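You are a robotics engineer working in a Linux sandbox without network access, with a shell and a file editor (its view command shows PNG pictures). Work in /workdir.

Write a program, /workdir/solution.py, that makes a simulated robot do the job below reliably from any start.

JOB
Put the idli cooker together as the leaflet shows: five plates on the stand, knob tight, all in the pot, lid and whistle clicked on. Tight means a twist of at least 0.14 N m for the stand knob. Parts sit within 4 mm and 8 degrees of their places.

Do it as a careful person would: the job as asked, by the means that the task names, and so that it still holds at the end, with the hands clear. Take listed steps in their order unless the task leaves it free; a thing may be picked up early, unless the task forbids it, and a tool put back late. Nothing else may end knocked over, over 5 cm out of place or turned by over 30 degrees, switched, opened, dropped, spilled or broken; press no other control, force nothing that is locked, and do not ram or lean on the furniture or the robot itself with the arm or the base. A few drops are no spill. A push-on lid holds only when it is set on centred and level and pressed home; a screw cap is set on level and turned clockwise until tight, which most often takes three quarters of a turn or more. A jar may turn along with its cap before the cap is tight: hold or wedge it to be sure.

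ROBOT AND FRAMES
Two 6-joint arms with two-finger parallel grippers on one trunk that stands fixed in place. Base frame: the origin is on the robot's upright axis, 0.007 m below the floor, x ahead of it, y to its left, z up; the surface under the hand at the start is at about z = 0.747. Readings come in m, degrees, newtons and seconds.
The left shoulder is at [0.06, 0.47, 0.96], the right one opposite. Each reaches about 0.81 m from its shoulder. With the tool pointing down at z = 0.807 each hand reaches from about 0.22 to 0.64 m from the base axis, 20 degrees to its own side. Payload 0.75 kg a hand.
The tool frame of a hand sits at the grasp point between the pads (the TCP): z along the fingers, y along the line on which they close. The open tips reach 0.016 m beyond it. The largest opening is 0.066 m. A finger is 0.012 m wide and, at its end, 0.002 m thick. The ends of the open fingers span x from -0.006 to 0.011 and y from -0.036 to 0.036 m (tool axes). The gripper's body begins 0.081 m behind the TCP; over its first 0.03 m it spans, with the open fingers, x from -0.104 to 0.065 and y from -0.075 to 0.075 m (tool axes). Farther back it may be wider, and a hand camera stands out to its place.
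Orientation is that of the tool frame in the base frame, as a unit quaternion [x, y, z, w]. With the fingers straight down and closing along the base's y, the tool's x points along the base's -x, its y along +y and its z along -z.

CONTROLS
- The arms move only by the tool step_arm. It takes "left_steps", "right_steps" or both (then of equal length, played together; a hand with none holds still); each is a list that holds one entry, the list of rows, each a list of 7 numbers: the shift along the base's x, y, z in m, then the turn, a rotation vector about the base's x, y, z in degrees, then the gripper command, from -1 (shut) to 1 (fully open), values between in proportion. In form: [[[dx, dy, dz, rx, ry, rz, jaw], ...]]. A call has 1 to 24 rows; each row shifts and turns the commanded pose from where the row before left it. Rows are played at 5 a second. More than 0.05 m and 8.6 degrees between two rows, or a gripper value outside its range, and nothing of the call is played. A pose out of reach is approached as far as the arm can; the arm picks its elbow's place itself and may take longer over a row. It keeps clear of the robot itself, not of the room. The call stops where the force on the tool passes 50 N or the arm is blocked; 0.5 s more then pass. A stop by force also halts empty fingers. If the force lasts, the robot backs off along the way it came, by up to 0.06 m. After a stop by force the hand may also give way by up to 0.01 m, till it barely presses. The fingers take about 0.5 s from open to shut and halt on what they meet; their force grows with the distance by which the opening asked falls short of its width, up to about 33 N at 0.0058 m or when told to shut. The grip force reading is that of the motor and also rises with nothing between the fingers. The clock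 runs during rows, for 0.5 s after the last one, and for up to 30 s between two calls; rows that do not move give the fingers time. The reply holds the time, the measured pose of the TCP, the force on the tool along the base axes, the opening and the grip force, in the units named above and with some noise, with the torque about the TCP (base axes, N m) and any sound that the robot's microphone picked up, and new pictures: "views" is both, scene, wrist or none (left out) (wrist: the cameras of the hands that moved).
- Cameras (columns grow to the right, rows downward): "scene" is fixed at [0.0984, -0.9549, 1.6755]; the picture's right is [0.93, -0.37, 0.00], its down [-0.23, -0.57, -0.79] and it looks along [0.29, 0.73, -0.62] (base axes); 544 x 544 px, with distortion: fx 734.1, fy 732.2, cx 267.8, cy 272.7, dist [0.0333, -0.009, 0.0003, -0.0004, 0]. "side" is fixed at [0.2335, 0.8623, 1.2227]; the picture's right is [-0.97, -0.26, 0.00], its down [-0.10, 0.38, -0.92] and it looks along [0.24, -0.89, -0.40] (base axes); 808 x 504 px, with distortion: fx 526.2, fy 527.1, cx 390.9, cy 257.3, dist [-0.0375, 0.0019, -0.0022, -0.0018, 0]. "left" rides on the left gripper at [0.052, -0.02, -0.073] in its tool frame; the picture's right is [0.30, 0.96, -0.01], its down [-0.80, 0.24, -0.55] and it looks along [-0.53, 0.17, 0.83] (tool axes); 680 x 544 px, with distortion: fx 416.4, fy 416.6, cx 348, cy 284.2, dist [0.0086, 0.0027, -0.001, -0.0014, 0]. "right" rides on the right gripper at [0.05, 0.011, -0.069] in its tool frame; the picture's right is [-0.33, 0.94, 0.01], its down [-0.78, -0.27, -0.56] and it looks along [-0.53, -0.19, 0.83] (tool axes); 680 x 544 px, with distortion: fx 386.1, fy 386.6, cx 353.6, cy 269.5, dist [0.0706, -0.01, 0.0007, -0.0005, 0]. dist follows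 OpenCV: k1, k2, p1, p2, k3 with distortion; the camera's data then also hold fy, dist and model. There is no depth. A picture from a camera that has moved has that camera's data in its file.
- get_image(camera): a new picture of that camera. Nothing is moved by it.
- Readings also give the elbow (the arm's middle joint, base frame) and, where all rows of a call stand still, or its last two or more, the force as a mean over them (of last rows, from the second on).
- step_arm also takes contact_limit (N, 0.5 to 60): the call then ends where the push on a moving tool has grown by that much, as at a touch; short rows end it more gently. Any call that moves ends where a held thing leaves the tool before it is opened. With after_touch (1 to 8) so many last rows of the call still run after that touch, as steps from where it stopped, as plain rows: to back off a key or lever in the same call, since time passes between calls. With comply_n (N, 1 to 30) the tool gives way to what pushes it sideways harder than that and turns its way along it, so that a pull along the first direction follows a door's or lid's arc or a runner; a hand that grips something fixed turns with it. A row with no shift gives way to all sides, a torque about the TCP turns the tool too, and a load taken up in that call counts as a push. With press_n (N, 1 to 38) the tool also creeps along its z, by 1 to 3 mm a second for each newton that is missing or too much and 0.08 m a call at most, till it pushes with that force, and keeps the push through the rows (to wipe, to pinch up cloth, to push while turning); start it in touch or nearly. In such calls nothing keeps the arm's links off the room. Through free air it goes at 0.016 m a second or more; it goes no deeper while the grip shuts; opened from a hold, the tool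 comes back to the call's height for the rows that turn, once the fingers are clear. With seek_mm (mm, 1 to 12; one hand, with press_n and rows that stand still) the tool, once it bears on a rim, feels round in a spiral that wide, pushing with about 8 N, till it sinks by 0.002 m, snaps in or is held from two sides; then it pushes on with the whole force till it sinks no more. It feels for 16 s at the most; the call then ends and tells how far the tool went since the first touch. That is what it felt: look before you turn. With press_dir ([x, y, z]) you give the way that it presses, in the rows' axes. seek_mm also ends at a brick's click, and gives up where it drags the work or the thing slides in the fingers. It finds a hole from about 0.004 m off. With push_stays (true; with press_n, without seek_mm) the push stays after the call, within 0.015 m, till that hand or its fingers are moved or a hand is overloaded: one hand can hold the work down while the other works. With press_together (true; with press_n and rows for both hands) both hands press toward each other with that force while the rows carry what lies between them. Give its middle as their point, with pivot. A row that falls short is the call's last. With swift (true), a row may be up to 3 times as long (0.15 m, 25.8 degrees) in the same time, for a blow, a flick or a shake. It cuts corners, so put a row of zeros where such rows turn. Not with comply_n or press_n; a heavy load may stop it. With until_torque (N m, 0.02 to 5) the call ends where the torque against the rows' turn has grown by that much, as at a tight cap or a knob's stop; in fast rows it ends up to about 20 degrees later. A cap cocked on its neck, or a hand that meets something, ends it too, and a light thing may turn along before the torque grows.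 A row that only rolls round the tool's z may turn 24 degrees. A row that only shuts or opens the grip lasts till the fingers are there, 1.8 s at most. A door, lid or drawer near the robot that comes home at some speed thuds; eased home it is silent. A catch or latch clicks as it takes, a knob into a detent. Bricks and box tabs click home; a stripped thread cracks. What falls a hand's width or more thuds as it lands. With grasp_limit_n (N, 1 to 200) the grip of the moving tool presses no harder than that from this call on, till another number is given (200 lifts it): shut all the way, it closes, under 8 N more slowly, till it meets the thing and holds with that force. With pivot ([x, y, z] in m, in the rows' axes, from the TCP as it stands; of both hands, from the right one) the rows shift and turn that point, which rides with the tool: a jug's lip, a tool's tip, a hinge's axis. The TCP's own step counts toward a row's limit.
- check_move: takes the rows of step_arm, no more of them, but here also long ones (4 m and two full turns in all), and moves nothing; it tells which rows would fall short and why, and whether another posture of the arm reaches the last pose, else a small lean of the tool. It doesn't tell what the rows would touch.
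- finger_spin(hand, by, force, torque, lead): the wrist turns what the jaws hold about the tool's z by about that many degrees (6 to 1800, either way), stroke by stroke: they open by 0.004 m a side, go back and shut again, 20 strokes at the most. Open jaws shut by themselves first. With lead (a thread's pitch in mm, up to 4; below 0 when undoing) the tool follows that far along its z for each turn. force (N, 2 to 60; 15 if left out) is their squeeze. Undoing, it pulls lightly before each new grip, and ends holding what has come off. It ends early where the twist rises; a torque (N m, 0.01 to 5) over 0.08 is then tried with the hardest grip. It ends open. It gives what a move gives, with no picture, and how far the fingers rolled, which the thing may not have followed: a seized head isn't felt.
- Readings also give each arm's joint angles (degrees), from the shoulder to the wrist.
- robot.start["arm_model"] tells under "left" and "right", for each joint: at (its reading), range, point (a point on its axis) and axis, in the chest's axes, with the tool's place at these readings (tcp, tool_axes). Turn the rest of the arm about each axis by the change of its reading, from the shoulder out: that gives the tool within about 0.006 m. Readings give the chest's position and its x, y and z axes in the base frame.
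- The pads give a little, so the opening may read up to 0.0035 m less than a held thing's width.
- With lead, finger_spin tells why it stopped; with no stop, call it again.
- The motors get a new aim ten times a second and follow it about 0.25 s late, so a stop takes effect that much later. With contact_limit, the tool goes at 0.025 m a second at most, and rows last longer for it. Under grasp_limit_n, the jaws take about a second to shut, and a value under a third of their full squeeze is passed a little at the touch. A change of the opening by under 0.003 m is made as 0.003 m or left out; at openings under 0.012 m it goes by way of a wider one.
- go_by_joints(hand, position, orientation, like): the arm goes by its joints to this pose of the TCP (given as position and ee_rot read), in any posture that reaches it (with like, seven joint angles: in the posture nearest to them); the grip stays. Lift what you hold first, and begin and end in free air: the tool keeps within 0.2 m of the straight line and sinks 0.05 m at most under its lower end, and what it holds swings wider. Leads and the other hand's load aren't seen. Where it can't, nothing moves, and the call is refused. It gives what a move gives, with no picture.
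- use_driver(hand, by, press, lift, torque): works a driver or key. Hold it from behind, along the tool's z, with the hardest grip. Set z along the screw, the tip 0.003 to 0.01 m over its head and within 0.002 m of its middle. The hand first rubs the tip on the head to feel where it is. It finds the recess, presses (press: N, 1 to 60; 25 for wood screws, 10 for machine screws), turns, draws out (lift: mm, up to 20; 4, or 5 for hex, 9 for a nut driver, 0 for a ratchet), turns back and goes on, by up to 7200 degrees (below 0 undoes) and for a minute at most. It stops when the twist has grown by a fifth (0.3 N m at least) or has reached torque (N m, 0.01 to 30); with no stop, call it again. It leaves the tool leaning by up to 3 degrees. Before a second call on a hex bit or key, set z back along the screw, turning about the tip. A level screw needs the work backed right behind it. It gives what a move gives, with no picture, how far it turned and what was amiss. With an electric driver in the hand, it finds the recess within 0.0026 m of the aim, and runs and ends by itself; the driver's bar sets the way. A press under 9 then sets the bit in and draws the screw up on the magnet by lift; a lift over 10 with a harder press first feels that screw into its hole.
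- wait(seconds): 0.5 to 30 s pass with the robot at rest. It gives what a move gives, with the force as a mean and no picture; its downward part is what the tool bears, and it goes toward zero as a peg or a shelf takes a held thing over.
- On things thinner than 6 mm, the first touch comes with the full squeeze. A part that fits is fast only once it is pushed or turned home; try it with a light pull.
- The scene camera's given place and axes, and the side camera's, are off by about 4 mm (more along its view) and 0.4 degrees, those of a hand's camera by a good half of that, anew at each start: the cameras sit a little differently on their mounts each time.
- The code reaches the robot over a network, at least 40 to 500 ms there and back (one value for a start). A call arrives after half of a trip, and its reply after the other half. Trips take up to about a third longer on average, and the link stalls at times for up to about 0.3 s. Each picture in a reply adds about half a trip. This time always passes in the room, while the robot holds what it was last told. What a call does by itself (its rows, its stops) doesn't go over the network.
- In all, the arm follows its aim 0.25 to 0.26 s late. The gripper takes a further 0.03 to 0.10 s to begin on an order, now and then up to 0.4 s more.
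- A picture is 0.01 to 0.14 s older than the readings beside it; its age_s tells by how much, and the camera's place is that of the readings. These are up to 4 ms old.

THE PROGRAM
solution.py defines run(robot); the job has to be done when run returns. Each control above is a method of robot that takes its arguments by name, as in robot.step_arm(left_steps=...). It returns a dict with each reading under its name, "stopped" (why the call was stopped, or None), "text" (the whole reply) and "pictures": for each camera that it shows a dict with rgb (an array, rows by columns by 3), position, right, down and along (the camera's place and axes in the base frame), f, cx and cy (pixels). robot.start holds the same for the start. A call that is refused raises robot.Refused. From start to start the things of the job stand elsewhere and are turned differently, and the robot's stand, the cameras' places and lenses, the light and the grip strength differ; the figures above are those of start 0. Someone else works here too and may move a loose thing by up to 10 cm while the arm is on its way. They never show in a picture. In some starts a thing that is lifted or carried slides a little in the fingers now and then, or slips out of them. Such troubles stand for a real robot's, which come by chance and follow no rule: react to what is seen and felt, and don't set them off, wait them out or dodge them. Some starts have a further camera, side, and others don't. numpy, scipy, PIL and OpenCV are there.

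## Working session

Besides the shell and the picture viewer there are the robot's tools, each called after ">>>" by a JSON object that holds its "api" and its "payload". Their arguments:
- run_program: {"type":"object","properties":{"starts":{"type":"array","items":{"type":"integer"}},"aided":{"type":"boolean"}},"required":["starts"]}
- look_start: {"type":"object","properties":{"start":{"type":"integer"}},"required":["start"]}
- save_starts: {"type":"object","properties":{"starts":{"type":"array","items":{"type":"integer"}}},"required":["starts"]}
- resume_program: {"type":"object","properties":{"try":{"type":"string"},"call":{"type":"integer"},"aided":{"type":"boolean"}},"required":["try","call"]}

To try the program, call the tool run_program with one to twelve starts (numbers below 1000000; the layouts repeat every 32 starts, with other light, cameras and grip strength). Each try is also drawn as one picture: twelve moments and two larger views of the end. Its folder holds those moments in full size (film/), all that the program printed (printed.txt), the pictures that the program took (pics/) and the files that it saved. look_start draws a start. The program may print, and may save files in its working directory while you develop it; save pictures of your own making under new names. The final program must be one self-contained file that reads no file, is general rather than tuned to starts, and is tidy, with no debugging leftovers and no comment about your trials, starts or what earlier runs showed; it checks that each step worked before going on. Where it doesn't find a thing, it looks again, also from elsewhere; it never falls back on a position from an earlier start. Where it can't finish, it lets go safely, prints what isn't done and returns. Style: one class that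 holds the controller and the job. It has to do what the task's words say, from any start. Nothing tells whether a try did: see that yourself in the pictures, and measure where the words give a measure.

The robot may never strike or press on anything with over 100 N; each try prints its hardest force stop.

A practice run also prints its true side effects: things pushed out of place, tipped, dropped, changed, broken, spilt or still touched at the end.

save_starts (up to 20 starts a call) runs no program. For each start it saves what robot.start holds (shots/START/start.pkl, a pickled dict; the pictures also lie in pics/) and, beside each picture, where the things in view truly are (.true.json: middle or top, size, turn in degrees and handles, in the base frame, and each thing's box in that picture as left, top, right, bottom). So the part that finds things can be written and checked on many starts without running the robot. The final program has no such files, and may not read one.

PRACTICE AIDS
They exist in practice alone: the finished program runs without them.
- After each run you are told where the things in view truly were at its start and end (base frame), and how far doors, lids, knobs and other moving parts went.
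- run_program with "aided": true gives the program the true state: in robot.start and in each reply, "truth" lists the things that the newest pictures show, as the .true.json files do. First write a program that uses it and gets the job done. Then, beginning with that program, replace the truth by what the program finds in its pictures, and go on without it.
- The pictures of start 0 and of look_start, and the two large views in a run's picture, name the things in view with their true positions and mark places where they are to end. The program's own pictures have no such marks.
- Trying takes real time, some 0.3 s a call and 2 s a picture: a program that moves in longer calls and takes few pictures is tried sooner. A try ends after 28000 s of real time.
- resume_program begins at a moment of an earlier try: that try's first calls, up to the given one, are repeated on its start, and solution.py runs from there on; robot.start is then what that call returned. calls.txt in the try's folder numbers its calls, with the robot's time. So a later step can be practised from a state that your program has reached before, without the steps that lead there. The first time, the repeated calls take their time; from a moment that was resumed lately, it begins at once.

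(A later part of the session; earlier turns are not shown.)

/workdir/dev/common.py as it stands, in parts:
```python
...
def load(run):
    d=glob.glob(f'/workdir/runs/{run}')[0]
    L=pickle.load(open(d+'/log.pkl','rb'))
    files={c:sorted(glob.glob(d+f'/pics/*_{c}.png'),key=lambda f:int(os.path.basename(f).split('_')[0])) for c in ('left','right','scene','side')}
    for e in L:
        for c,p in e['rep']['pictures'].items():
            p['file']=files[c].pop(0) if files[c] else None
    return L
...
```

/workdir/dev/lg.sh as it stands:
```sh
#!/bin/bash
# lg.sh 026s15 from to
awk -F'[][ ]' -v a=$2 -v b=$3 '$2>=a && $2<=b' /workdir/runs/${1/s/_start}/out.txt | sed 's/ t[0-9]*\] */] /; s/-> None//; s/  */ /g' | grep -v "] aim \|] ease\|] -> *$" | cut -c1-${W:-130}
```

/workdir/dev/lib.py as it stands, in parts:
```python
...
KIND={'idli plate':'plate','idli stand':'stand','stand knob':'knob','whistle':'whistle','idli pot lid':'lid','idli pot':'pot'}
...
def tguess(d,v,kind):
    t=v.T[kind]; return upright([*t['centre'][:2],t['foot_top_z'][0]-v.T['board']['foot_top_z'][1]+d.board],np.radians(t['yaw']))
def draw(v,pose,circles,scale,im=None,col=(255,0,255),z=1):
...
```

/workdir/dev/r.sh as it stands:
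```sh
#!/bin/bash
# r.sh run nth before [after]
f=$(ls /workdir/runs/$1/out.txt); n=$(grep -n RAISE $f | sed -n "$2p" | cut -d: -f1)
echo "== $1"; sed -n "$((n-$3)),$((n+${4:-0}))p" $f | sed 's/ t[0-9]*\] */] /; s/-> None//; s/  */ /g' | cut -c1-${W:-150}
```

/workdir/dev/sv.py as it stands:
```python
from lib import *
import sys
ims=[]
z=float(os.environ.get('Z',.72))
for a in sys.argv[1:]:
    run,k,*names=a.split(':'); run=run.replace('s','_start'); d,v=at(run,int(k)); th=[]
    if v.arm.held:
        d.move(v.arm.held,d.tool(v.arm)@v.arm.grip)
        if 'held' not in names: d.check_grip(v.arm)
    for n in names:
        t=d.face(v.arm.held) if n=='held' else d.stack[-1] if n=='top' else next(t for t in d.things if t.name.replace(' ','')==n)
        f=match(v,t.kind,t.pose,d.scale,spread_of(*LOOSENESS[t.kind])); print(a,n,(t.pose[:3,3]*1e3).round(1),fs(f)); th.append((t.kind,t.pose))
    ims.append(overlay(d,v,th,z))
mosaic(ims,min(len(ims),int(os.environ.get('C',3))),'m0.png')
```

>>> {"api": "run_program", "payload": {"starts": [8,11,13,19,20,21,24,25], "aided": true}}

```text
start 8: the program ran to its end; ended at 1442 s after 896 calls; force stops 0; side effects: none; picture: runs/028_start8/film.png
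truly, at the start (base frame, m): idli pot middle [0.545, -0.043, 0.831], turned -97.0 degrees; idli stand middle [0.402, 0.066, 0.822], turned -99.0 degrees; idli plate middle [0.325, 0.248, 0.769], turned 27.0 degrees; idli plate middle [0.28, 0.433, 0.769], turned -163.0 degrees; idli plate middle [0.514, 0.266, 0.769], turned 156.0 degrees; idli plate middle [0.465, 0.454, 0.769], turned -161.0 degrees; idli plate middle [0.546, 0.121, 0.769], turned -105.0 degrees; stand knob middle [0.286, 0.136, 0.765], turned 179.0 degrees; idli pot lid middle [0.383, -0.093, 0.779], turned -2.0 degrees; whistle middle [0.285, 0.075, 0.764], turned 28.0 degrees; green board middle [0.432, 0.162, 0.748], turned -83.0 degrees
truly, at the end (base frame, m): idli pot middle [0.316, 0.132, 0.831], turned -71.0 degrees; idli stand middle [0.317, 0.131, 0.826], turned 52.0 degrees; idli plate middle [0.318, 0.131, 0.846], turned 108.0 degrees; idli plate middle [0.317, 0.131, 0.866], turned 168.0 degrees; idli plate middle [0.318, 0.131, 0.825], turned 48.0 degrees; idli plate middle [0.317, 0.131, 0.784], turned -74.0 degrees; idli plate middle [0.318, 0.131, 0.804], turned -13.0 degrees; stand knob middle [0.317, 0.131, 0.894], turned -164.0 degrees; idli pot lid middle [0.316, 0.132, 0.927], turned -3.0 degrees; whistle middle [0.316, 0.132, 0.952], turned 28.0 degrees; yellow sweet box right side middle [0.575, -0.388, 0.744], turned to 0.0 degrees (shut 90.0, open 0.0); yellow sweet box right back ear middle [0.587, -0.486, 0.744], turned to 0.0 degrees (shut 90.0, open 0.0); yellow sweet box right front ear middle [0.563, -0.287, 0.744], turned to -0.0 degrees (shut 90.0, open 0.0); yellow sweet box right lid wing middle [0.609, -0.582, 0.744], turned to 0.0 degrees (shut 90.0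, open 0.0); napkin middle [0.569, 0.675, 0.757], its own corners [[0.552, 0.623, 0.743], [0.503, 0.712, 0.765], [0.517, 0.7, 0.756], [0.643, 0.619, 0.743]], 29% lying open; green board middle [0.432, 0.162, 0.748], turned -83.0 degrees
truly, parts that move: yellow sweet box right side turns from 90 (shut) to 0 (open) degrees: 0 at the start, 0 to 0 on the way, 0 at the end; yellow sweet box right back ear turns from 90 (shut) to 0 (open) degrees: 0 at the start, 0 to 0 on the way, 0 at the end; yellow sweet box right front ear turns from 90 (shut) to 0 (open) degrees: -0 at the start, -0 to -0 on the way, -0 at the end; yellow sweet box right lid wing turns from 90 (shut) to 0 (open) degrees: 0 at the start, 0 to 0 on the way, 0 at the end; yellow sweet box inner wall turns from 90 (shut) to 0 (open) degrees: 0 at the start, 0 to 0 on the way, 0 at the end; yellow sweet box front wall turns from 90 (shut) to 0 (open) degrees: -0 at the start, -0 to -0 on the way, -0 at the end; yellow sweet box wall top turns from 90 (shut) to 0 (open) degrees: -0 at the start, -0 to -0 on the way, -0 at the end
The idli cooker is put together.

start 11: the program ran to its end; ended at 1952 s after 1108 calls; force stops 0; side effects: none; picture: runs/028_start11/film.png
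truly, at the start (base frame, m): idli pot middle [0.566, -0.228, 0.822], turned -89.0 degrees; idli stand middle [0.41, -0.107, 0.813], turned 35.0 degrees; idli plate middle [0.4, 0.14, 0.76], turned 65.0 degrees; idli plate middle [0.431, 0.298, 0.76], turned 139.0 degrees; idli plate middle [0.583, 0.102, 0.76], turned 143.0 degrees; idli plate middle [0.608, 0.259, 0.76], turned -155.0 degrees; idli plate middle [0.599, -0.049, 0.76], turned -124.0 degrees; stand knob middle [0.305, 0.047, 0.756], turned 49.0 degrees; idli pot lid middle [0.337, -0.284, 0.77], turned 124.0 degrees; whistle middle [0.329, -0.025, 0.755], turned -57.0 degrees; green board middle [0.48, 0.007, 0.739], turned -96.0 degrees; yellow sweet box right front ear middle [0.506, -0.46, 0.734], turned to -0.0 degrees (shut 90.0, open 0.0); mango sweet middle [0.692, -0.324, 0.791], turned 83.0 degrees; mango sweet middle [0.704, -0.261, 0.777], turned 86.0 degrees; yellow sweet box inner wall middle [0.625, -0.423, 0.734], turned to 0.0 degrees (shut 90.0, open 0.0)
truly, at the end (base frame, m): idli pot middle [0.55, 0.285, 0.822], turned -65.0 degrees; idli stand middle [0.553, 0.284, 0.817], turned 124.0 degrees; idli plate middle [0.553, 0.284, 0.857], turned -177.0 degrees; idli plate middle [0.553, 0.284, 0.775], turned -60.0 degrees; idli plate middle [0.553, 0.284, 0.816], turned 62.0 degrees; idli plate middle [0.553, 0.284, 0.836], turned 123.0 degrees; idli plate middle [0.553, 0.284, 0.795], turned 2.0 degrees; stand knob middle [0.553, 0.284, 0.884], turned -166.0 degrees; idli pot lid middle [0.338, -0.284, 0.77], turned 124.0 degrees; whistle middle [0.33, -0.025, 0.755], turned -57.0 degrees; yellow sweet box right front ear middle [0.506, -0.46, 0.734], turned to -0.0 degrees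 (shut 90.0, open 0.0); yellow sweet box right side middle [0.495, -0.561, 0.734], turned to 0.0 degrees (shut 90.0, open 0.0); yellow sweet box right back ear middle [0.484, -0.659, 0.734], turned to 0.0 degrees (shut 90.0, open 0.0); yellow sweet box front wall middle [0.619, -0.474, 0.734], turned to -0.0 degrees (shut 90.0, open 0.0); yellow sweet box wall top middle [0.622, -0.449, 0.734], turned to -0.0 degrees (shut 90.0, open 0.0); yellow sweet box inner wall middle [0.625, -0.423, 0.734], turned to 0.0 degrees (shut 90.0, open 0.0)
truly, parts that move: yellow sweet box right front ear turns from 90 (shut) to 0 (open) degrees: -0 at the start, -0 to -0 on the way, -0 at the end; yellow sweet box inner wall turns from 90 (shut) to 0 (open) degrees: 0 at the start, 0 to 0 on the way, 0 at the end; yellow sweet box right side turns from 90 (shut) to 0 (open) degrees: 0 at the start, 0 to 0 on the way, 0 at the end; yellow sweet box right back ear turns from 90 (shut) to 0 (open) degrees: 0 at the start, 0 to 0 on the way, 0 at the end; yellow sweet box front wall turns from 90 (shut) to 0 (open) degrees: -0 at the start, -0 to -0 on the way, -0 at the end; yellow sweet box wall top turns from 90 (shut) to 0 (open) degrees: -0 at the start, -0 to -0 on the way, -0 at the end
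Setback: the plate slipped out of the fingers.
Setback: there is no free way for the hand.
Setback: there is no free way for the hand.
Setback: the stand is off the pot's middle.
Setback: something is in the hand's way.
Setback: the stand is off the pot's middle.
Setback: the stand is off the pot's middle.
Setback: the stand is off the pot's middle.
Not done: all in the pot, lid clicked on, whistle clicked on.

start 13: the program ran to its end; ended at 1566 s after 864 calls; force stops 0; side effects: none; picture: runs/028_start13/film.png
truly, at the start (base frame, m): idli pot middle [0.601, -0.077, 0.822], turned -80.0 degrees; idli stand middle [0.467, 0.105, 0.813], turned -98.0 degrees; idli plate middle [0.423, 0.297, 0.761], turned 82.0 degrees; idli plate middle [0.431, 0.426, 0.761], turned 160.0 degrees; idli plate middle [0.586, 0.285, 0.761], turned 27.0 degrees; idli plate middle [0.621, 0.428, 0.761], turned 157.0 degrees; idli plate middle [0.599, 0.123, 0.761], turned 37.0 degrees; stand knob middle [0.332, 0.286, 0.746], turned 156.0 degrees; idli pot lid middle [0.387, -0.125, 0.771], turned 8.0 degrees; whistle middle [0.38, 0.13, 0.757], turned -179.0 degrees; green board middle [0.51, 0.171, 0.74], turned -93.0 degrees
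truly, at the end (base frame, m): idli pot middle [0.406, 0.234, 0.822], turned -50.0 degrees; idli stand middle [0.405, 0.233, 0.817], turned 91.0 degrees; idli plate middle [0.405, 0.233, 0.856], turned -170.0 degrees; idli plate middle [0.405, 0.233, 0.776], turned -50.0 degrees; idli plate middle [0.405, 0.233, 0.836], turned 130.0 degrees; idli plate middle [0.405, 0.233, 0.816], turned 69.0 degrees; idli plate middle [0.405, 0.233, 0.796], turned 9.0 degrees; stand knob middle [0.405, 0.233, 0.883], turned 144.0 degrees; idli pot lid middle [0.406, 0.234, 0.916], turned 38.0 degrees; whistle middle [0.406, 0.234, 0.94], turned -164.0 degrees; yellow sweet box right back ear middle [0.541, -0.509, 0.736], turned to 0.0 degrees (shut 90.0, open 0.0); yellow sweet box right side middle [0.548, -0.41, 0.736], turned to 0.0 degrees (shut 90.0, open 0.0); yellow sweet box right lid wing middle [0.544, -0.607, 0.736], turned to 0.0 degrees (shut 90.0, open 0.0); yellow sweet box right front ear middle [0.556, -0.309, 0.736], turned to -0.0 degrees (shut 90.0, open 0.0)
truly, parts that move: yellow sweet box right back ear turns from 90 (shut) to 0 (open) degrees: 0 at the start, 0 to 0 on the way, 0 at the end; yellow sweet box right side turns from 90 (shut) to 0 (open) degrees: 0 at the start, 0 to 0 on the way, 0 at the end; yellow sweet box right lid wing turns from 90 (shut) to 0 (open) degrees: 0 at the start, 0 to 0 on the way, 0 at the end; yellow sweet box right front ear turns from 90 (shut) to 0 (open) degrees: -0 at the start, -0 to -0 on the way, -0 at the end; yellow sweet box inner wall turns from 90 (shut) to 0 (open) degrees: 0 at the start, 0 to 0 on the way, 0 at the end; yellow sweet box wall top turns from 90 (shut) to 0 (open) degrees: -0 at the start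, -0 to -0 on the way, -0 at the end; yellow sweet box front wall turns from 90 (shut) to 0 (open) degrees: -0 at the start, -0 to -0 on the way, -0 at the end
Setback: the stand has moved.
The idli cooker is put together.

start 19: the program ran to its end; ended at 1328 s after 748 calls; force stops 0; side effects: none; picture: runs/028_start19/film.png
truly, at the start (base frame, m): idli pot middle [0.571, 0.013, 0.832], turned -96.0 degrees; idli stand middle [0.421, 0.193, 0.823], turned -167.0 degrees; idli plate middle [0.385, 0.349, 0.771], turned -170.0 degrees; idli plate middle [0.305, 0.59, 0.764], turned 59.0 degrees; idli plate middle [0.54, 0.366, 0.771], turned -164.0 degrees; idli plate middle [0.517, 0.551, 0.771], turned 2.0 degrees; idli plate middle [0.555, 0.225, 0.771], turned -75.0 degrees; stand knob middle [0.266, 0.306, 0.755], turned -103.0 degrees; idli pot lid middle [0.377, -0.103, 0.778], turned 157.0 degrees; whistle middle [0.37, 0.131, 0.766], turned -4.0 degrees; yellow sweet box right front ear middle [0.568, -0.204, 0.745], turned to -0.0 degrees (shut 90.0, open 0.0); green board middle [0.457, 0.25, 0.749], turned -86.0 degrees; mango sweet middle [0.726, -0.037, 0.789], turned 94.0 degrees; mango sweet middle [0.726, 0.027, 0.789], turned 96.0 degrees; yellow sweet box inner wall middle [0.678, -0.147, 0.745], turned to 0.0 degrees (shut 90.0, open 0.0)
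truly, at the end (base frame, m): idli pot middle [0.588, 0.01, 0.832], turned -78.0 degrees; idli stand middle [0.53, 0.302, 0.823], turned 163.0 degrees; idli plate middle [0.53, 0.302, 0.842], turned -31.0 degrees; idli plate middle [0.53, 0.302, 0.863], turned 29.0 degrees; idli plate middle [0.53, 0.302, 0.781], turned 149.0 degrees; idli plate middle [0.53, 0.302, 0.822], turned -92.0 degrees; idli plate middle [0.53, 0.302, 0.802], turned -151.0 degrees; stand knob middle [0.53, 0.302, 0.89], turned 14.0 degrees; idli pot lid middle [0.376, -0.104, 0.778], turned 158.0 degrees; whistle middle [0.456, 0.434, 0.766], turned -20.0 degrees; green board middle [0.457, 0.25, 0.749], turned -86.0 degrees; yellow sweet box right back ear middle [0.584, -0.404, 0.745], turned to 0.0 degrees (shut 90.0, open 0.0); yellow sweet box right lid wing middle [0.601, -0.501, 0.745], turned to 0.0 degrees (shut 90.0, open 0.0); yellow sweet box right side middle [0.576, -0.306, 0.745], turned to 0.0 degrees (shut 90.0, open 0.0)
truly, parts that move: yellow sweet box right front ear turns from 90 (shut) to 0 (open) degrees: -0 at the start, -0 to -0 on the way, -0 at the end; yellow sweet box inner wall turns from 90 (shut) to 0 (open) degrees: 0 at the start, 0 to 0 on the way, 0 at the end; yellow sweet box right side turns from 90 (shut) to 0 (open) degrees: 0 at the start, 0 to 0 on the way, 0 at the end; yellow sweet box right back ear turns from 90 (shut) to 0 (open) degrees: 0 at the start, 0 to 0 on the way, 0 at the end; yellow sweet box right lid wing turns from 90 (shut) to 0 (open) degrees: 0 at the start, 0 to 0 on the way, 0 at the end; yellow sweet box wall top turns from 90 (shut) to 0 (open) degrees: -0 at the start, -0 to -0 on the way, -0 at the end; yellow sweet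 box front wall turns from 90 (shut) to 0 (open) degrees: -0 at the start, -0 to -0 on the way, -0 at the end
Setback: there is no free way for the hand.
Setback: there is no free way for the hand.
Setback: there is no free way for the hand.
Setback: there is no free way for the hand.
Setback: there is no free way for the hand.
Setback: there is no free way for the hand.
Setback: there is no free way for the hand.
Setback: there is no free way for the hand.
Setback: there is no free way for the hand.
Not done: all in the pot, lid clicked on, whistle clicked on.

start 20: the program ran to its end; ended at 1843 s after 927 calls; force stops 0; side effects: none; picture: runs/028_start20/film.png
truly, at the start (base frame, m): idli pot middle [0.566, -0.198, 0.823], turned -97.0 degrees; idli stand middle [0.447, 0.116, 0.814], turned 59.0 degrees; idli plate middle [0.422, 0.265, 0.762], turned 78.0 degrees; idli plate middle [0.403, 0.446, 0.762], turned 136.0 degrees; idli plate middle [0.57, 0.24, 0.762], turned 170.0 degrees; idli plate middle [0.612, 0.395, 0.762], turned -154.0 degrees; idli plate middle [0.574, 0.087, 0.762], turned -143.0 degrees; stand knob middle [0.486, -0.063, 0.758], turned -20.0 degrees; idli pot lid middle [0.38, -0.081, 0.772], turned 72.0 degrees; whistle middle [0.309, 0.117, 0.757], turned -79.0 degrees; green board middle [0.491, 0.133, 0.741], turned -96.0 degrees
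truly, at the end (base frame, m): idli pot middle [0.378, 0.151, 0.823], turned -52.0 degrees; idli stand middle [0.377, 0.15, 0.817], turned -54.0 degrees; idli plate middle [0.377, 0.15, 0.776], turned -52.0 degrees; idli plate middle [0.377, 0.15, 0.857], turned -173.0 degrees; idli plate middle [0.378, 0.15, 0.817], turned 67.0 degrees; idli plate middle [0.378, 0.15, 0.837], turned 127.0 degrees; idli plate middle [0.377, 0.15, 0.797], turned 8.0 degrees; stand knob middle [0.377, 0.15, 0.884], turned -79.0 degrees; idli pot lid middle [0.378, 0.151, 0.916], turned 88.0 degrees; whistle middle [0.378, 0.151, 0.94], turned -108.0 degrees; yellow sweet box right side middle [0.511, -0.435, 0.736], turned to 0.0 degrees (shut 90.0, open 0.0); yellow sweet box right back ear middle [0.501, -0.533, 0.736], turned to 0.0 degrees (shut 90.0, open 0.0); yellow sweet box right front ear middle [0.521, -0.333, 0.736], turned to -0.0 degrees (shut 90.0, open 0.0); yellow sweet box right lid wing middle [0.501, -0.631, 0.736], turned to 0.0 degrees (shut 90.0, open 0.0); yellow sweet box middle [0.624, -0.446, 0.736], turned 174.0 degrees; yellow sweet box back wall middle [0.614, -0.545, 0.736], turned to -0.0 degrees (shut 90.0, open 0.0)
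truly, parts that move: yellow sweet box right side turns from 90 (shut) to 0 (open) degrees: 0 at the start, 0 to 0 on the way, 0 at the end; yellow sweet box right back ear turns from 90 (shut) to 0 (open) degrees: 0 at the start, 0 to 0 on the way, 0 at the end; yellow sweet box right front ear turns from 90 (shut) to 0 (open) degrees: -0 at the start, -0 to -0 on the way, -0 at the end; yellow sweet box right lid wing turns from 90 (shut) to 0 (open) degrees: 0 at the start, 0 to 0 on the way, 0 at the end; yellow sweet box back wall turns from 90 (shut) to 0 (open) degrees: -0 at the start, -0 to -0 on the way, -0 at the end; yellow sweet box inner wall turns from 90 (shut) to 0 (open) degrees: 0 at the start, 0 to 0 on the way, 0 at the end; yellow sweet box front wall turns from 90 (shut) to 0 (open) degrees: -0 at the start, -0 to -0 on the way, -0 at the end; yellow sweet box wall top turns from 90 (shut) to 0 (open) degrees: -0 at the start, -0 to -0 on the way, -0 at the end
The idli cooker is put together.

start 21: the program ran to its end; ended at 2221 s after 1239 calls; force stops 1, the hardest at 50 N; side effects: none; picture: runs/028_start21/film.png
truly, at the start (base frame, m): idli pot middle [0.602, -0.16, 0.83], turned -82.0 degrees; idli stand middle [0.438, 0.033, 0.821], turned -63.0 degrees; idli plate middle [0.309, 0.168, 0.77], turned -86.0 degrees; idli plate middle [0.352, 0.346, 0.77], turned 146.0 degrees; idli plate middle [0.531, 0.198, 0.77], turned -22.0 degrees; idli plate middle [0.519, 0.356, 0.77], turned 24.0 degrees; idli plate middle [0.574, 0.049, 0.77], turned -156.0 degrees; stand knob middle [0.339, 0.068, 0.766], turned 132.0 degrees; idli pot lid middle [0.386, -0.272, 0.779], turned 66.0 degrees; whistle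 middle [0.371, -0.046, 0.765], turned 121.0 degrees; green board middle [0.471, 0.056, 0.749], turned -84.0 degrees
truly, at the end (base frame, m): idli pot middle [0.356, 0.15, 0.83], turned -51.0 degrees; idli stand middle [0.356, 0.15, 0.825], turned 63.0 degrees; idli plate middle [0.356, 0.15, 0.844], turned -56.0 degrees; idli plate middle [0.356, 0.15, 0.864], turned 8.0 degrees; idli plate middle [0.357, 0.15, 0.804], turned -175.0 degrees; idli plate middle [0.357, 0.15, 0.784], turned 125.0 degrees; idli plate middle [0.357, 0.15, 0.824], turned -116.0 degrees; stand knob middle [0.356, 0.15, 0.89], turned -149.0 degrees; idli pot lid middle [0.356, 0.15, 0.923], turned 85.0 degrees; whistle middle [0.356, 0.15, 0.947], turned 133.0 degrees; yellow sweet box right front ear middle [0.588, -0.398, 0.745], turned to -0.0 degrees (shut 90.0, open 0.0); yellow sweet box right side middle [0.597, -0.499, 0.745], turned to 0.0 degrees (shut 90.0, open 0.0); napkin middle [0.625, 0.564, 0.758], its own corners [[0.607, 0.513, 0.744], [0.56, 0.603, 0.766], [0.574, 0.59, 0.757], [0.698, 0.505, 0.744]], 29% lying open; yellow sweet box right back ear middle [0.606, -0.597, 0.745], turned to 0.0 degrees (shut 90.0, open 0.0)
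truly, parts that move: yellow sweet box right front ear turns from 90 (shut) to 0 (open) degrees: -0 at the start, -0 to -0 on the way, -0 at the end; yellow sweet box right side turns from 90 (shut) to 0 (open) degrees: 0 at the start, 0 to 0 on the way, 0 at the end; yellow sweet box right back ear turns from 90 (shut) to 0 (open) degrees: 0 at the start, 0 to 0 on the way, 0 at the end; yellow sweet box inner wall turns from 90 (shut) to 0 (open) degrees: 0 at the start, 0 to 0 on the way, 0 at the end; yellow sweet box wall top turns from 90 (shut) to 0 (open) degrees: -0 at the start, -0 to -0 on the way, -0 at the end; yellow sweet box front wall turns from 90 (shut) to 0 (open) degrees: -0 at the start, -0 to -0 on the way, -0 at the end
Setback: the stand doesn't take the plate.
Setback: the stand doesn't take the plate.
Setback: the stand doesn't take the plate.
Setback: the stand doesn't take the plate.
The idli cooker is put together.

start 24: the program ran to its end; ended at 1720 s after 948 calls; force stops 0; side effects: none; picture: runs/028_start24/film.png
truly, at the start (base frame, m): idli pot middle [0.509, -0.152, 0.818], turned -74.0 degrees; idli stand middle [0.413, 0.044, 0.809], turned 3.0 degrees; idli plate middle [0.376, 0.179, 0.757], turned 69.0 degrees; idli plate middle [0.319, 0.4, 0.757], turned 68.0 degrees; idli plate middle [0.539, 0.196, 0.757], turned 163.0 degrees; idli plate middle [0.526, 0.36, 0.757], turned -163.0 degrees; idli plate middle [0.528, 0.041, 0.757], turned -137.0 degrees; stand knob middle [0.286, -0.076, 0.753], turned 79.0 degrees; idli pot lid middle [0.332, -0.203, 0.767], turned 49.0 degrees; whistle middle [0.393, -0.027, 0.752], turned 132.0 degrees; green board middle [0.434, 0.086, 0.736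], turned -93.0 degrees; yellow sweet box right front ear middle [0.482, -0.38, 0.732], turned to -0.0 degrees (shut 90.0, open 0.0); mango sweet middle [0.671, -0.172, 0.776], turned 89.0 degrees; mango sweet middle [0.662, -0.236, 0.776], turned 86.0 degrees; yellow sweet box inner wall middle [0.599, -0.338, 0.732], turned to 0.0 degrees (shut 90.0, open 0.0); yellow sweet box wall top middle [0.598, -0.363, 0.732], turned to -0.0 degrees (shut 90.0, open 0.0)
truly, at the end (base frame, m): idli pot middle [0.326, 0.122, 0.818], turned -30.0 degrees; idli stand middle [0.326, 0.123, 0.813], turned -72.0 degrees; idli plate middle [0.325, 0.123, 0.832], turned -29.0 degrees; idli plate middle [0.326, 0.123, 0.852], turned 30.0 degrees; idli plate middle [0.325, 0.123, 0.812], turned -90.0 degrees; idli plate middle [0.325, 0.123, 0.792], turned -150.0 degrees; idli plate middle [0.325, 0.123, 0.771], turned 150.0 degrees; stand knob middle [0.326, 0.123, 0.879], turned 111.0 degrees; idli pot lid middle [0.326, 0.122, 0.913], turned 51.0 degrees; whistle middle [0.326, 0.122, 0.937], turned 55.0 degrees; yellow sweet box right side middle [0.476, -0.481, 0.732], turned to 0.0 degrees (shut 90.0, open 0.0); yellow sweet box right front ear middle [0.482, -0.38, 0.732], turned to -0.0 degrees (shut 90.0, open 0.0); yellow sweet box right back ear middle [0.47, -0.58, 0.732], turned to 0.0 degrees (shut 90.0, open 0.0); yellow sweet box middle [0.59, -0.488, 0.732], turned 177.0 degrees; yellow sweet box right lid wing middle [0.474, -0.678, 0.732], turned to 0.0 degrees (shut 90.0, open 0.0); yellow sweet box front wall middle [0.596, -0.389, 0.732], turned to -0.0 degrees (shut 90.0, open 0.0)
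truly, parts that move: yellow sweet box right front ear turns from 90 (shut) to 0 (open) degrees: -0 at the start, -0 to -0 on the way, -0 at the end; yellow sweet box inner wall turns from 90 (shut) to 0 (open) degrees: 0 at the start, 0 to 0 on the way, 0 at the end; yellow sweet box wall top turns from 90 (shut) to 0 (open) degrees: -0 at the start, -0 to -0 on the way, -0 at the end; yellow sweet box right side turns from 90 (shut) to 0 (open) degrees: 0 at the start, 0 to 0 on the way, 0 at the end; yellow sweet box right back ear turns from 90 (shut) to 0 (open) degrees: 0 at the start, 0 to 0 on the way, 0 at the end; yellow sweet box right lid wing turns from 90 (shut) to 0 (open) degrees: 0 at the start, 0 to 0 on the way, 0 at the end; yellow sweet box front wall turns from 90 (shut) to 0 (open) degrees: -0 at the start, -0 to -0 on the way, -0 at the end; yellow sweet box left front ear turns from 90 (shut) to 0 (open) degrees: -0 at the start, -0 to -0 on the way, -0 at the end
The idli cooker is put together.

start 25: the program ran to its end; ended at 1420 s after 901 calls; force stops 0; side effects: none; picture: runs/028_start25/film.png
truly, at the start (base frame, m): idli pot middle [0.571, -0.068, 0.831], turned -91.0 degrees; idli stand middle [0.446, 0.074, 0.821], turned -136.0 degrees; idli plate middle [0.416, 0.238, 0.769], turned 94.0 degrees; idli plate middle [0.419, 0.397, 0.769], turned 107.0 degrees; idli plate middle [0.585, 0.231, 0.769], turned 164.0 degrees; idli plate middle [0.596, 0.415, 0.769], turned -147.0 degrees; idli plate middle [0.613, 0.074, 0.769], turned -132.0 degrees; stand knob middle [0.314, 0.183, 0.765], turned -98.0 degrees; idli pot lid middle [0.401, -0.066, 0.779], turned -35.0 degrees; whistle middle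 [0.304, 0.089, 0.764], turned 148.0 degrees; green board middle [0.489, 0.14, 0.748], turned -94.0 degrees; yellow sweet box right front ear middle [0.531, -0.326, 0.743], turned to -0.0 degrees (shut 90.0, open 0.0)
truly, at the end (base frame, m): idli pot middle [0.376, 0.149, 0.831], turned -80.0 degrees; idli stand middle [0.377, 0.15, 0.825], turned 69.0 degrees; idli plate middle [0.377, 0.15, 0.865], turned 159.0 degrees; idli plate middle [0.377, 0.15, 0.784], turned -80.0 degrees; idli plate middle [0.377, 0.15, 0.824], turned 40.0 degrees; idli plate middle [0.377, 0.15, 0.845], turned 99.0 degrees; idli plate middle [0.377, 0.15, 0.804], turned -20.0 degrees; stand knob middle [0.377, 0.15, 0.892], turned -108.0 degrees; idli pot lid middle [0.376, 0.149, 0.926], turned -20.0 degrees; whistle middle [0.376, 0.149, 0.951], turned 160.0 degrees; yellow sweet box right back ear middle [0.516, -0.526, 0.743], turned to 0.0 degrees (shut 90.0, open 0.0); yellow sweet box right side middle [0.523, -0.428, 0.743], turned to 0.0 degrees (shut 90.0, open 0.0); yellow sweet box right front ear middle [0.531, -0.326, 0.743], turned to -0.0 degrees (shut 90.0, open 0.0); yellow sweet box right lid wing middle [0.519, -0.624, 0.743], turned to 0.0 degrees (shut 90.0, open 0.0); yellow sweet box back wall middle [0.63, -0.535, 0.743], turned to -0.0 degrees (shut 90.0, open 0.0); yellow sweet box middle [0.637, -0.436, 0.743], turned 176.0 degrees
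truly, parts that move: yellow sweet box right front ear turns from 90 (shut) to 0 (open) degrees: -0 at the start, -0 to -0 on the way, -0 at the end; yellow sweet box right side turns from 90 (shut) to 0 (open) degrees: 0 at the start, 0 to 0 on the way, 0 at the end; yellow sweet box right lid wing turns from 90 (shut) to 0 (open) degrees: 0 at the start, 0 to 0 on the way, 0 at the end; yellow sweet box back wall turns from 90 (shut) to 0 (open) degrees: -0 at the start, -0 to -0 on the way, -0 at the end; yellow sweet box right back ear turns from 90 (shut) to 0 (open) degrees: 0 at the start, 0 to 0 on the way, 0 at the end; yellow sweet box inner wall turns from 90 (shut) to 0 (open) degrees: 0 at the start, 0 to 0 on the way, 0 at the end; yellow sweet box wall top turns from 90 (shut) to 0 (open) degrees: -0 at the start, -0 to -0 on the way, -0 at the end; yellow sweet box front wall turns from 90 (shut) to 0 (open) degrees: -0 at the start, -0 to -0 on the way, -0 at the end
Setback: the plate slipped out of the fingers.
The idli cooker is put together.
```

```bash
cd /workdir/dev; cp -r ../src src_028; grep "plan_shift pot\|RAISE" ../runs/028_start11/out.txt | sed 's/ t[0-9]*\] */] /' | cut -c1-140 | head -12; grep "plan_shift\|RAISE\|unload" ../runs/028_start19/out.txt | sed 's/ t[0-9]*\] */] /' | cut -c1-140 | grep -A5 -m1 "shift pot"; ./r.sh 028_start21 1 7 0
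```

```text
[96] RAISE travel left <402.8 -107.2 939.6 y-60 t37.0> : the plate slipped out of the fingers
[193] plan_shift pot plate 4 -> (0.4803 <-39.2 -62.0 144.0 y150 t0.0> <510.0 -280.0 745.5 y-120 t0.0> right) 
[675] plan_shift pot None -> (3.792 <49.7 54.0 144.0 y135 t0.0> <440.0 -30.0 745.5 y-135 t0.0> right) 
[708] plan_shift pot None -> (1.351 <20.1 -70.5 144.7 y15 t10.0> <380.0 190.0 745.5 y-75 t0.0> left) 
[733] RAISE travel left <317.6 151.5 917.6 y-60 t10.0> : there is no free way for the hand
[734] RAISE travel left <450.3 121.0 917.6 y105 t10.0> : there is no free way for the hand
[763] plan_shift pot None -> (1.866 <50.0 -53.7 145.1 y45 t30.0> <380.0 200.0 745.5 y-90 t0.0> left) 
[890] RAISE fill_pot  : the stand is off the pot's middle
[916] RAISE settle left <381.4 201.2 905.6 y-46 t0.0> : something is in the hand's way
[973] RAISE fill_pot  : the stand is off the pot's middle
[1033] RAISE fill_pot  : the stand is off the pot's middle
[1104] RAISE fill_pot  : the stand is off the pot's middle
[626] plan_shift pot None -> (3.533 <-33.0 64.9 143.8 y-150 t37.0> <370.0 180.0 754.9 y-135 t0.0> left) 
[651] RAISE travel left <439.1 157.1 925.5 y75 t37.0> : there is no free way for the hand
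[652] unload left
[652] RAISE travel left <439.1 157.1 925.5 y75 t37.0> : there is no free way for the hand
[652] unload left
[652] RAISE travel left <439.1 157.1 925.5 y75 t37.0> : there is no free way for the hand
== 028_start21
[241] settle left <563.5 347.7 930.8 y-74 t0.0> 0.002 at <564.1 348.1 932.3 y-74 t0.3> F1.2 T-0.02 w15.8
[242] check_grip left -> view242 grip <-1.3 -2.8 40.6 y-69 t4.0> w15.8
[244] settle left <561.4 347.8 925.2 y-68 t4.0> at <561.2 347.3 925.5 y-68 t3.6> F0.3 T-0.02 w15.8
[249] lower left <561.4 347.8 905.3 y-68 t4.0> -> False at <561.8 347.8 904.3 y-68 t4.1> F5.0 T-0.06 w15.8
[264] lower left <561.4 347.8 819.6 y-68 t4.0> 0.004 -> True at <563.7 347.1 823.9 y-68 t4.5> F10.9 T-0.01 w15.8
[265] ease left at <564.7 346.7 823.6 y-68 t4.7> F10.6 T-0.01 w15.8
[266] check_grip left -> view266 grip <-2.2 -1.9 40.4 y-68 t6.3> w15.8
[266] RAISE thread_plate 2 : the stand doesn't take the plate
```

```bash
cd /workdir/dev; ./lg.sh 028s21 224 241 | tail -9; grep -B1 RAISE ../runs/028_start21/out.txt | grep check_grip | cut -c1-120; grep "sight.*stand\|STOP" ../runs/028_start21/out.txt | sed -n '14,24p' | cut -c1-110; cat > tr.py <<'E'
from lib import *
import sys
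L=load(sys.argv[1].replace('s','_start')); names=sys.argv[2].split(',')
for k in map(int,sys.argv[3:]):
    T=L[k]['rep'].get('truth') or []
    print(k,L[k]['tag'][-14:],' '.join('%s(%d %d z%d t%d)'%(KIND[t['name']][:3],t['centre'][0]*1e3,t['centre'][1]*1e3,t['foot_top_z'][0]*1e3,t['tilt']) for t in T if KIND.get(t['name']) in names))
E
python3 tr.py 028s21 plate,stand 235 242 266;  Z=.66 python3 sv.py 028s21:242:plate 028s21:266:plate
```

```text
[224] grasp left plate 3 <0.8 -2.9 33.4 y-75 t0.0>
[225] travel left <436.6 87.3 839.3 y16 t0.0> 
[226] sight view226 plate 3 -> True <433.5 86.9 756.1 y91 t0.0>
[229] settle left <436.4 87.7 817.5 y16 t0.0> 0.0015 at <436.6 87.2 817.4 y16 t0.3> F4.1 T0.04 w37.9
[235] lower left <436.4 87.7 790.5 y16 t0.0> 0.0035 -> False at <436.5 87.5 788.9 y16 t0.3> F4.2 T0.02 w37.9
[235] settle left <436.4 87.7 789.5 y16 t0.0> at <436.5 87.5 788.9 y16 t0.3> F4.2 T0.02 w37.9
[236] grip <0.8 -3.0 32.3 y-75 t0.0> w15.8
[239] travel left <563.5 347.7 942.7 y-74 t0.0> 
[241] settle left <563.5 347.7 930.8 y-74 t0.0> 0.002 at <564.1 348.1 932.3 y-74 t0.3> F1.2 T-0.02 w15.8
[266 t568]  check_grip left -> view266  grip <-2.2 -1.9 40.4 y-68 t6.3> w15.8
[408 t807]  check_grip left -> view408  grip <0.6 -0.9 34.8 y-66 t2.0> w15.8
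[475 t929]  check_grip left -> view475  grip <-0.2 -1.7 43.2 y-70 t0.5> w15.8
[621 t1171]  check_grip left -> view621  grip <-2.5 0.3 33.5 y180 t0.4> w17.0
[48 t140]  sight view48 stand -> False  <442.4 32.2 758.2 y0 t0.0>
[51 t150]  sight view51 stand -> False  <442.4 32.3 756.1 y0 t0.0>
[54 t161]  sight view54 stand -> True  <441.6 32.6 756.1 y0 t0.0>
[56 t166]  sight view56 stand -> True  <443.0 32.2 755.3 y0 t0.0>
[58 t174]  sight view58 stand -> True  <441.7 32.9 755.2 y0 t0.0>
[63 t193]  sight view63 stand -> False  <442.8 31.1 755.8 y0 t0.0>
[65 t198]  sight view65 stand -> False  <442.9 31.1 756.3 y0 t0.0>
[67 t204]  sight view67 stand -> False  <442.7 31.4 756.4 y0 t0.0>
[69 t209]  sight view69 stand -> False  <442.8 31.5 756.0 y0 t0.0>
[72 t219]  sight view72 stand -> False  <442.8 31.5 756.0 y0 t0.0>
[75 t231]  sight view75 stand -> False  <442.7 31.6 756.2 y0 t0.0>
235 ke/grasp/lower sta(557 353 z755 t0) pla(309 168 z755 t0) pla(352 346 z755 t0) pla(531 198 z755 t0) pla(557 353 z765 t0) pla(428 89 z755 t0)
242 ate/check_grip sta(557 353 z755 t0) pla(309 168 z755 t0) pla(352 346 z755 t0) pla(531 198 z755 t0) pla(557 353 z765 t0) pla(558 353 z894 t0)
266 ate/check_grip sta(559 352 z755 t0) pla(309 168 z755 t0) pla(352 346 z755 t0) pla(531 198 z755 t0) pla(560 352 z765 t0) pla(560 352 z781 t3)Traceback (most recent call last):
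  File "/workdir/dev/sv.py", line 11, in <module>
    t=d.face(v.arm.held) if n=='held' else d.stack[-1] if n=='top' else next(t for t in d.things if t.name.replace(' ','')==n)
                                                                        ~~~~^^^^^^^^^^^^^^^^^^^^^^^^^^^^^^^^^^^^^^^^^^^^^^^^^^
StopIteration
```

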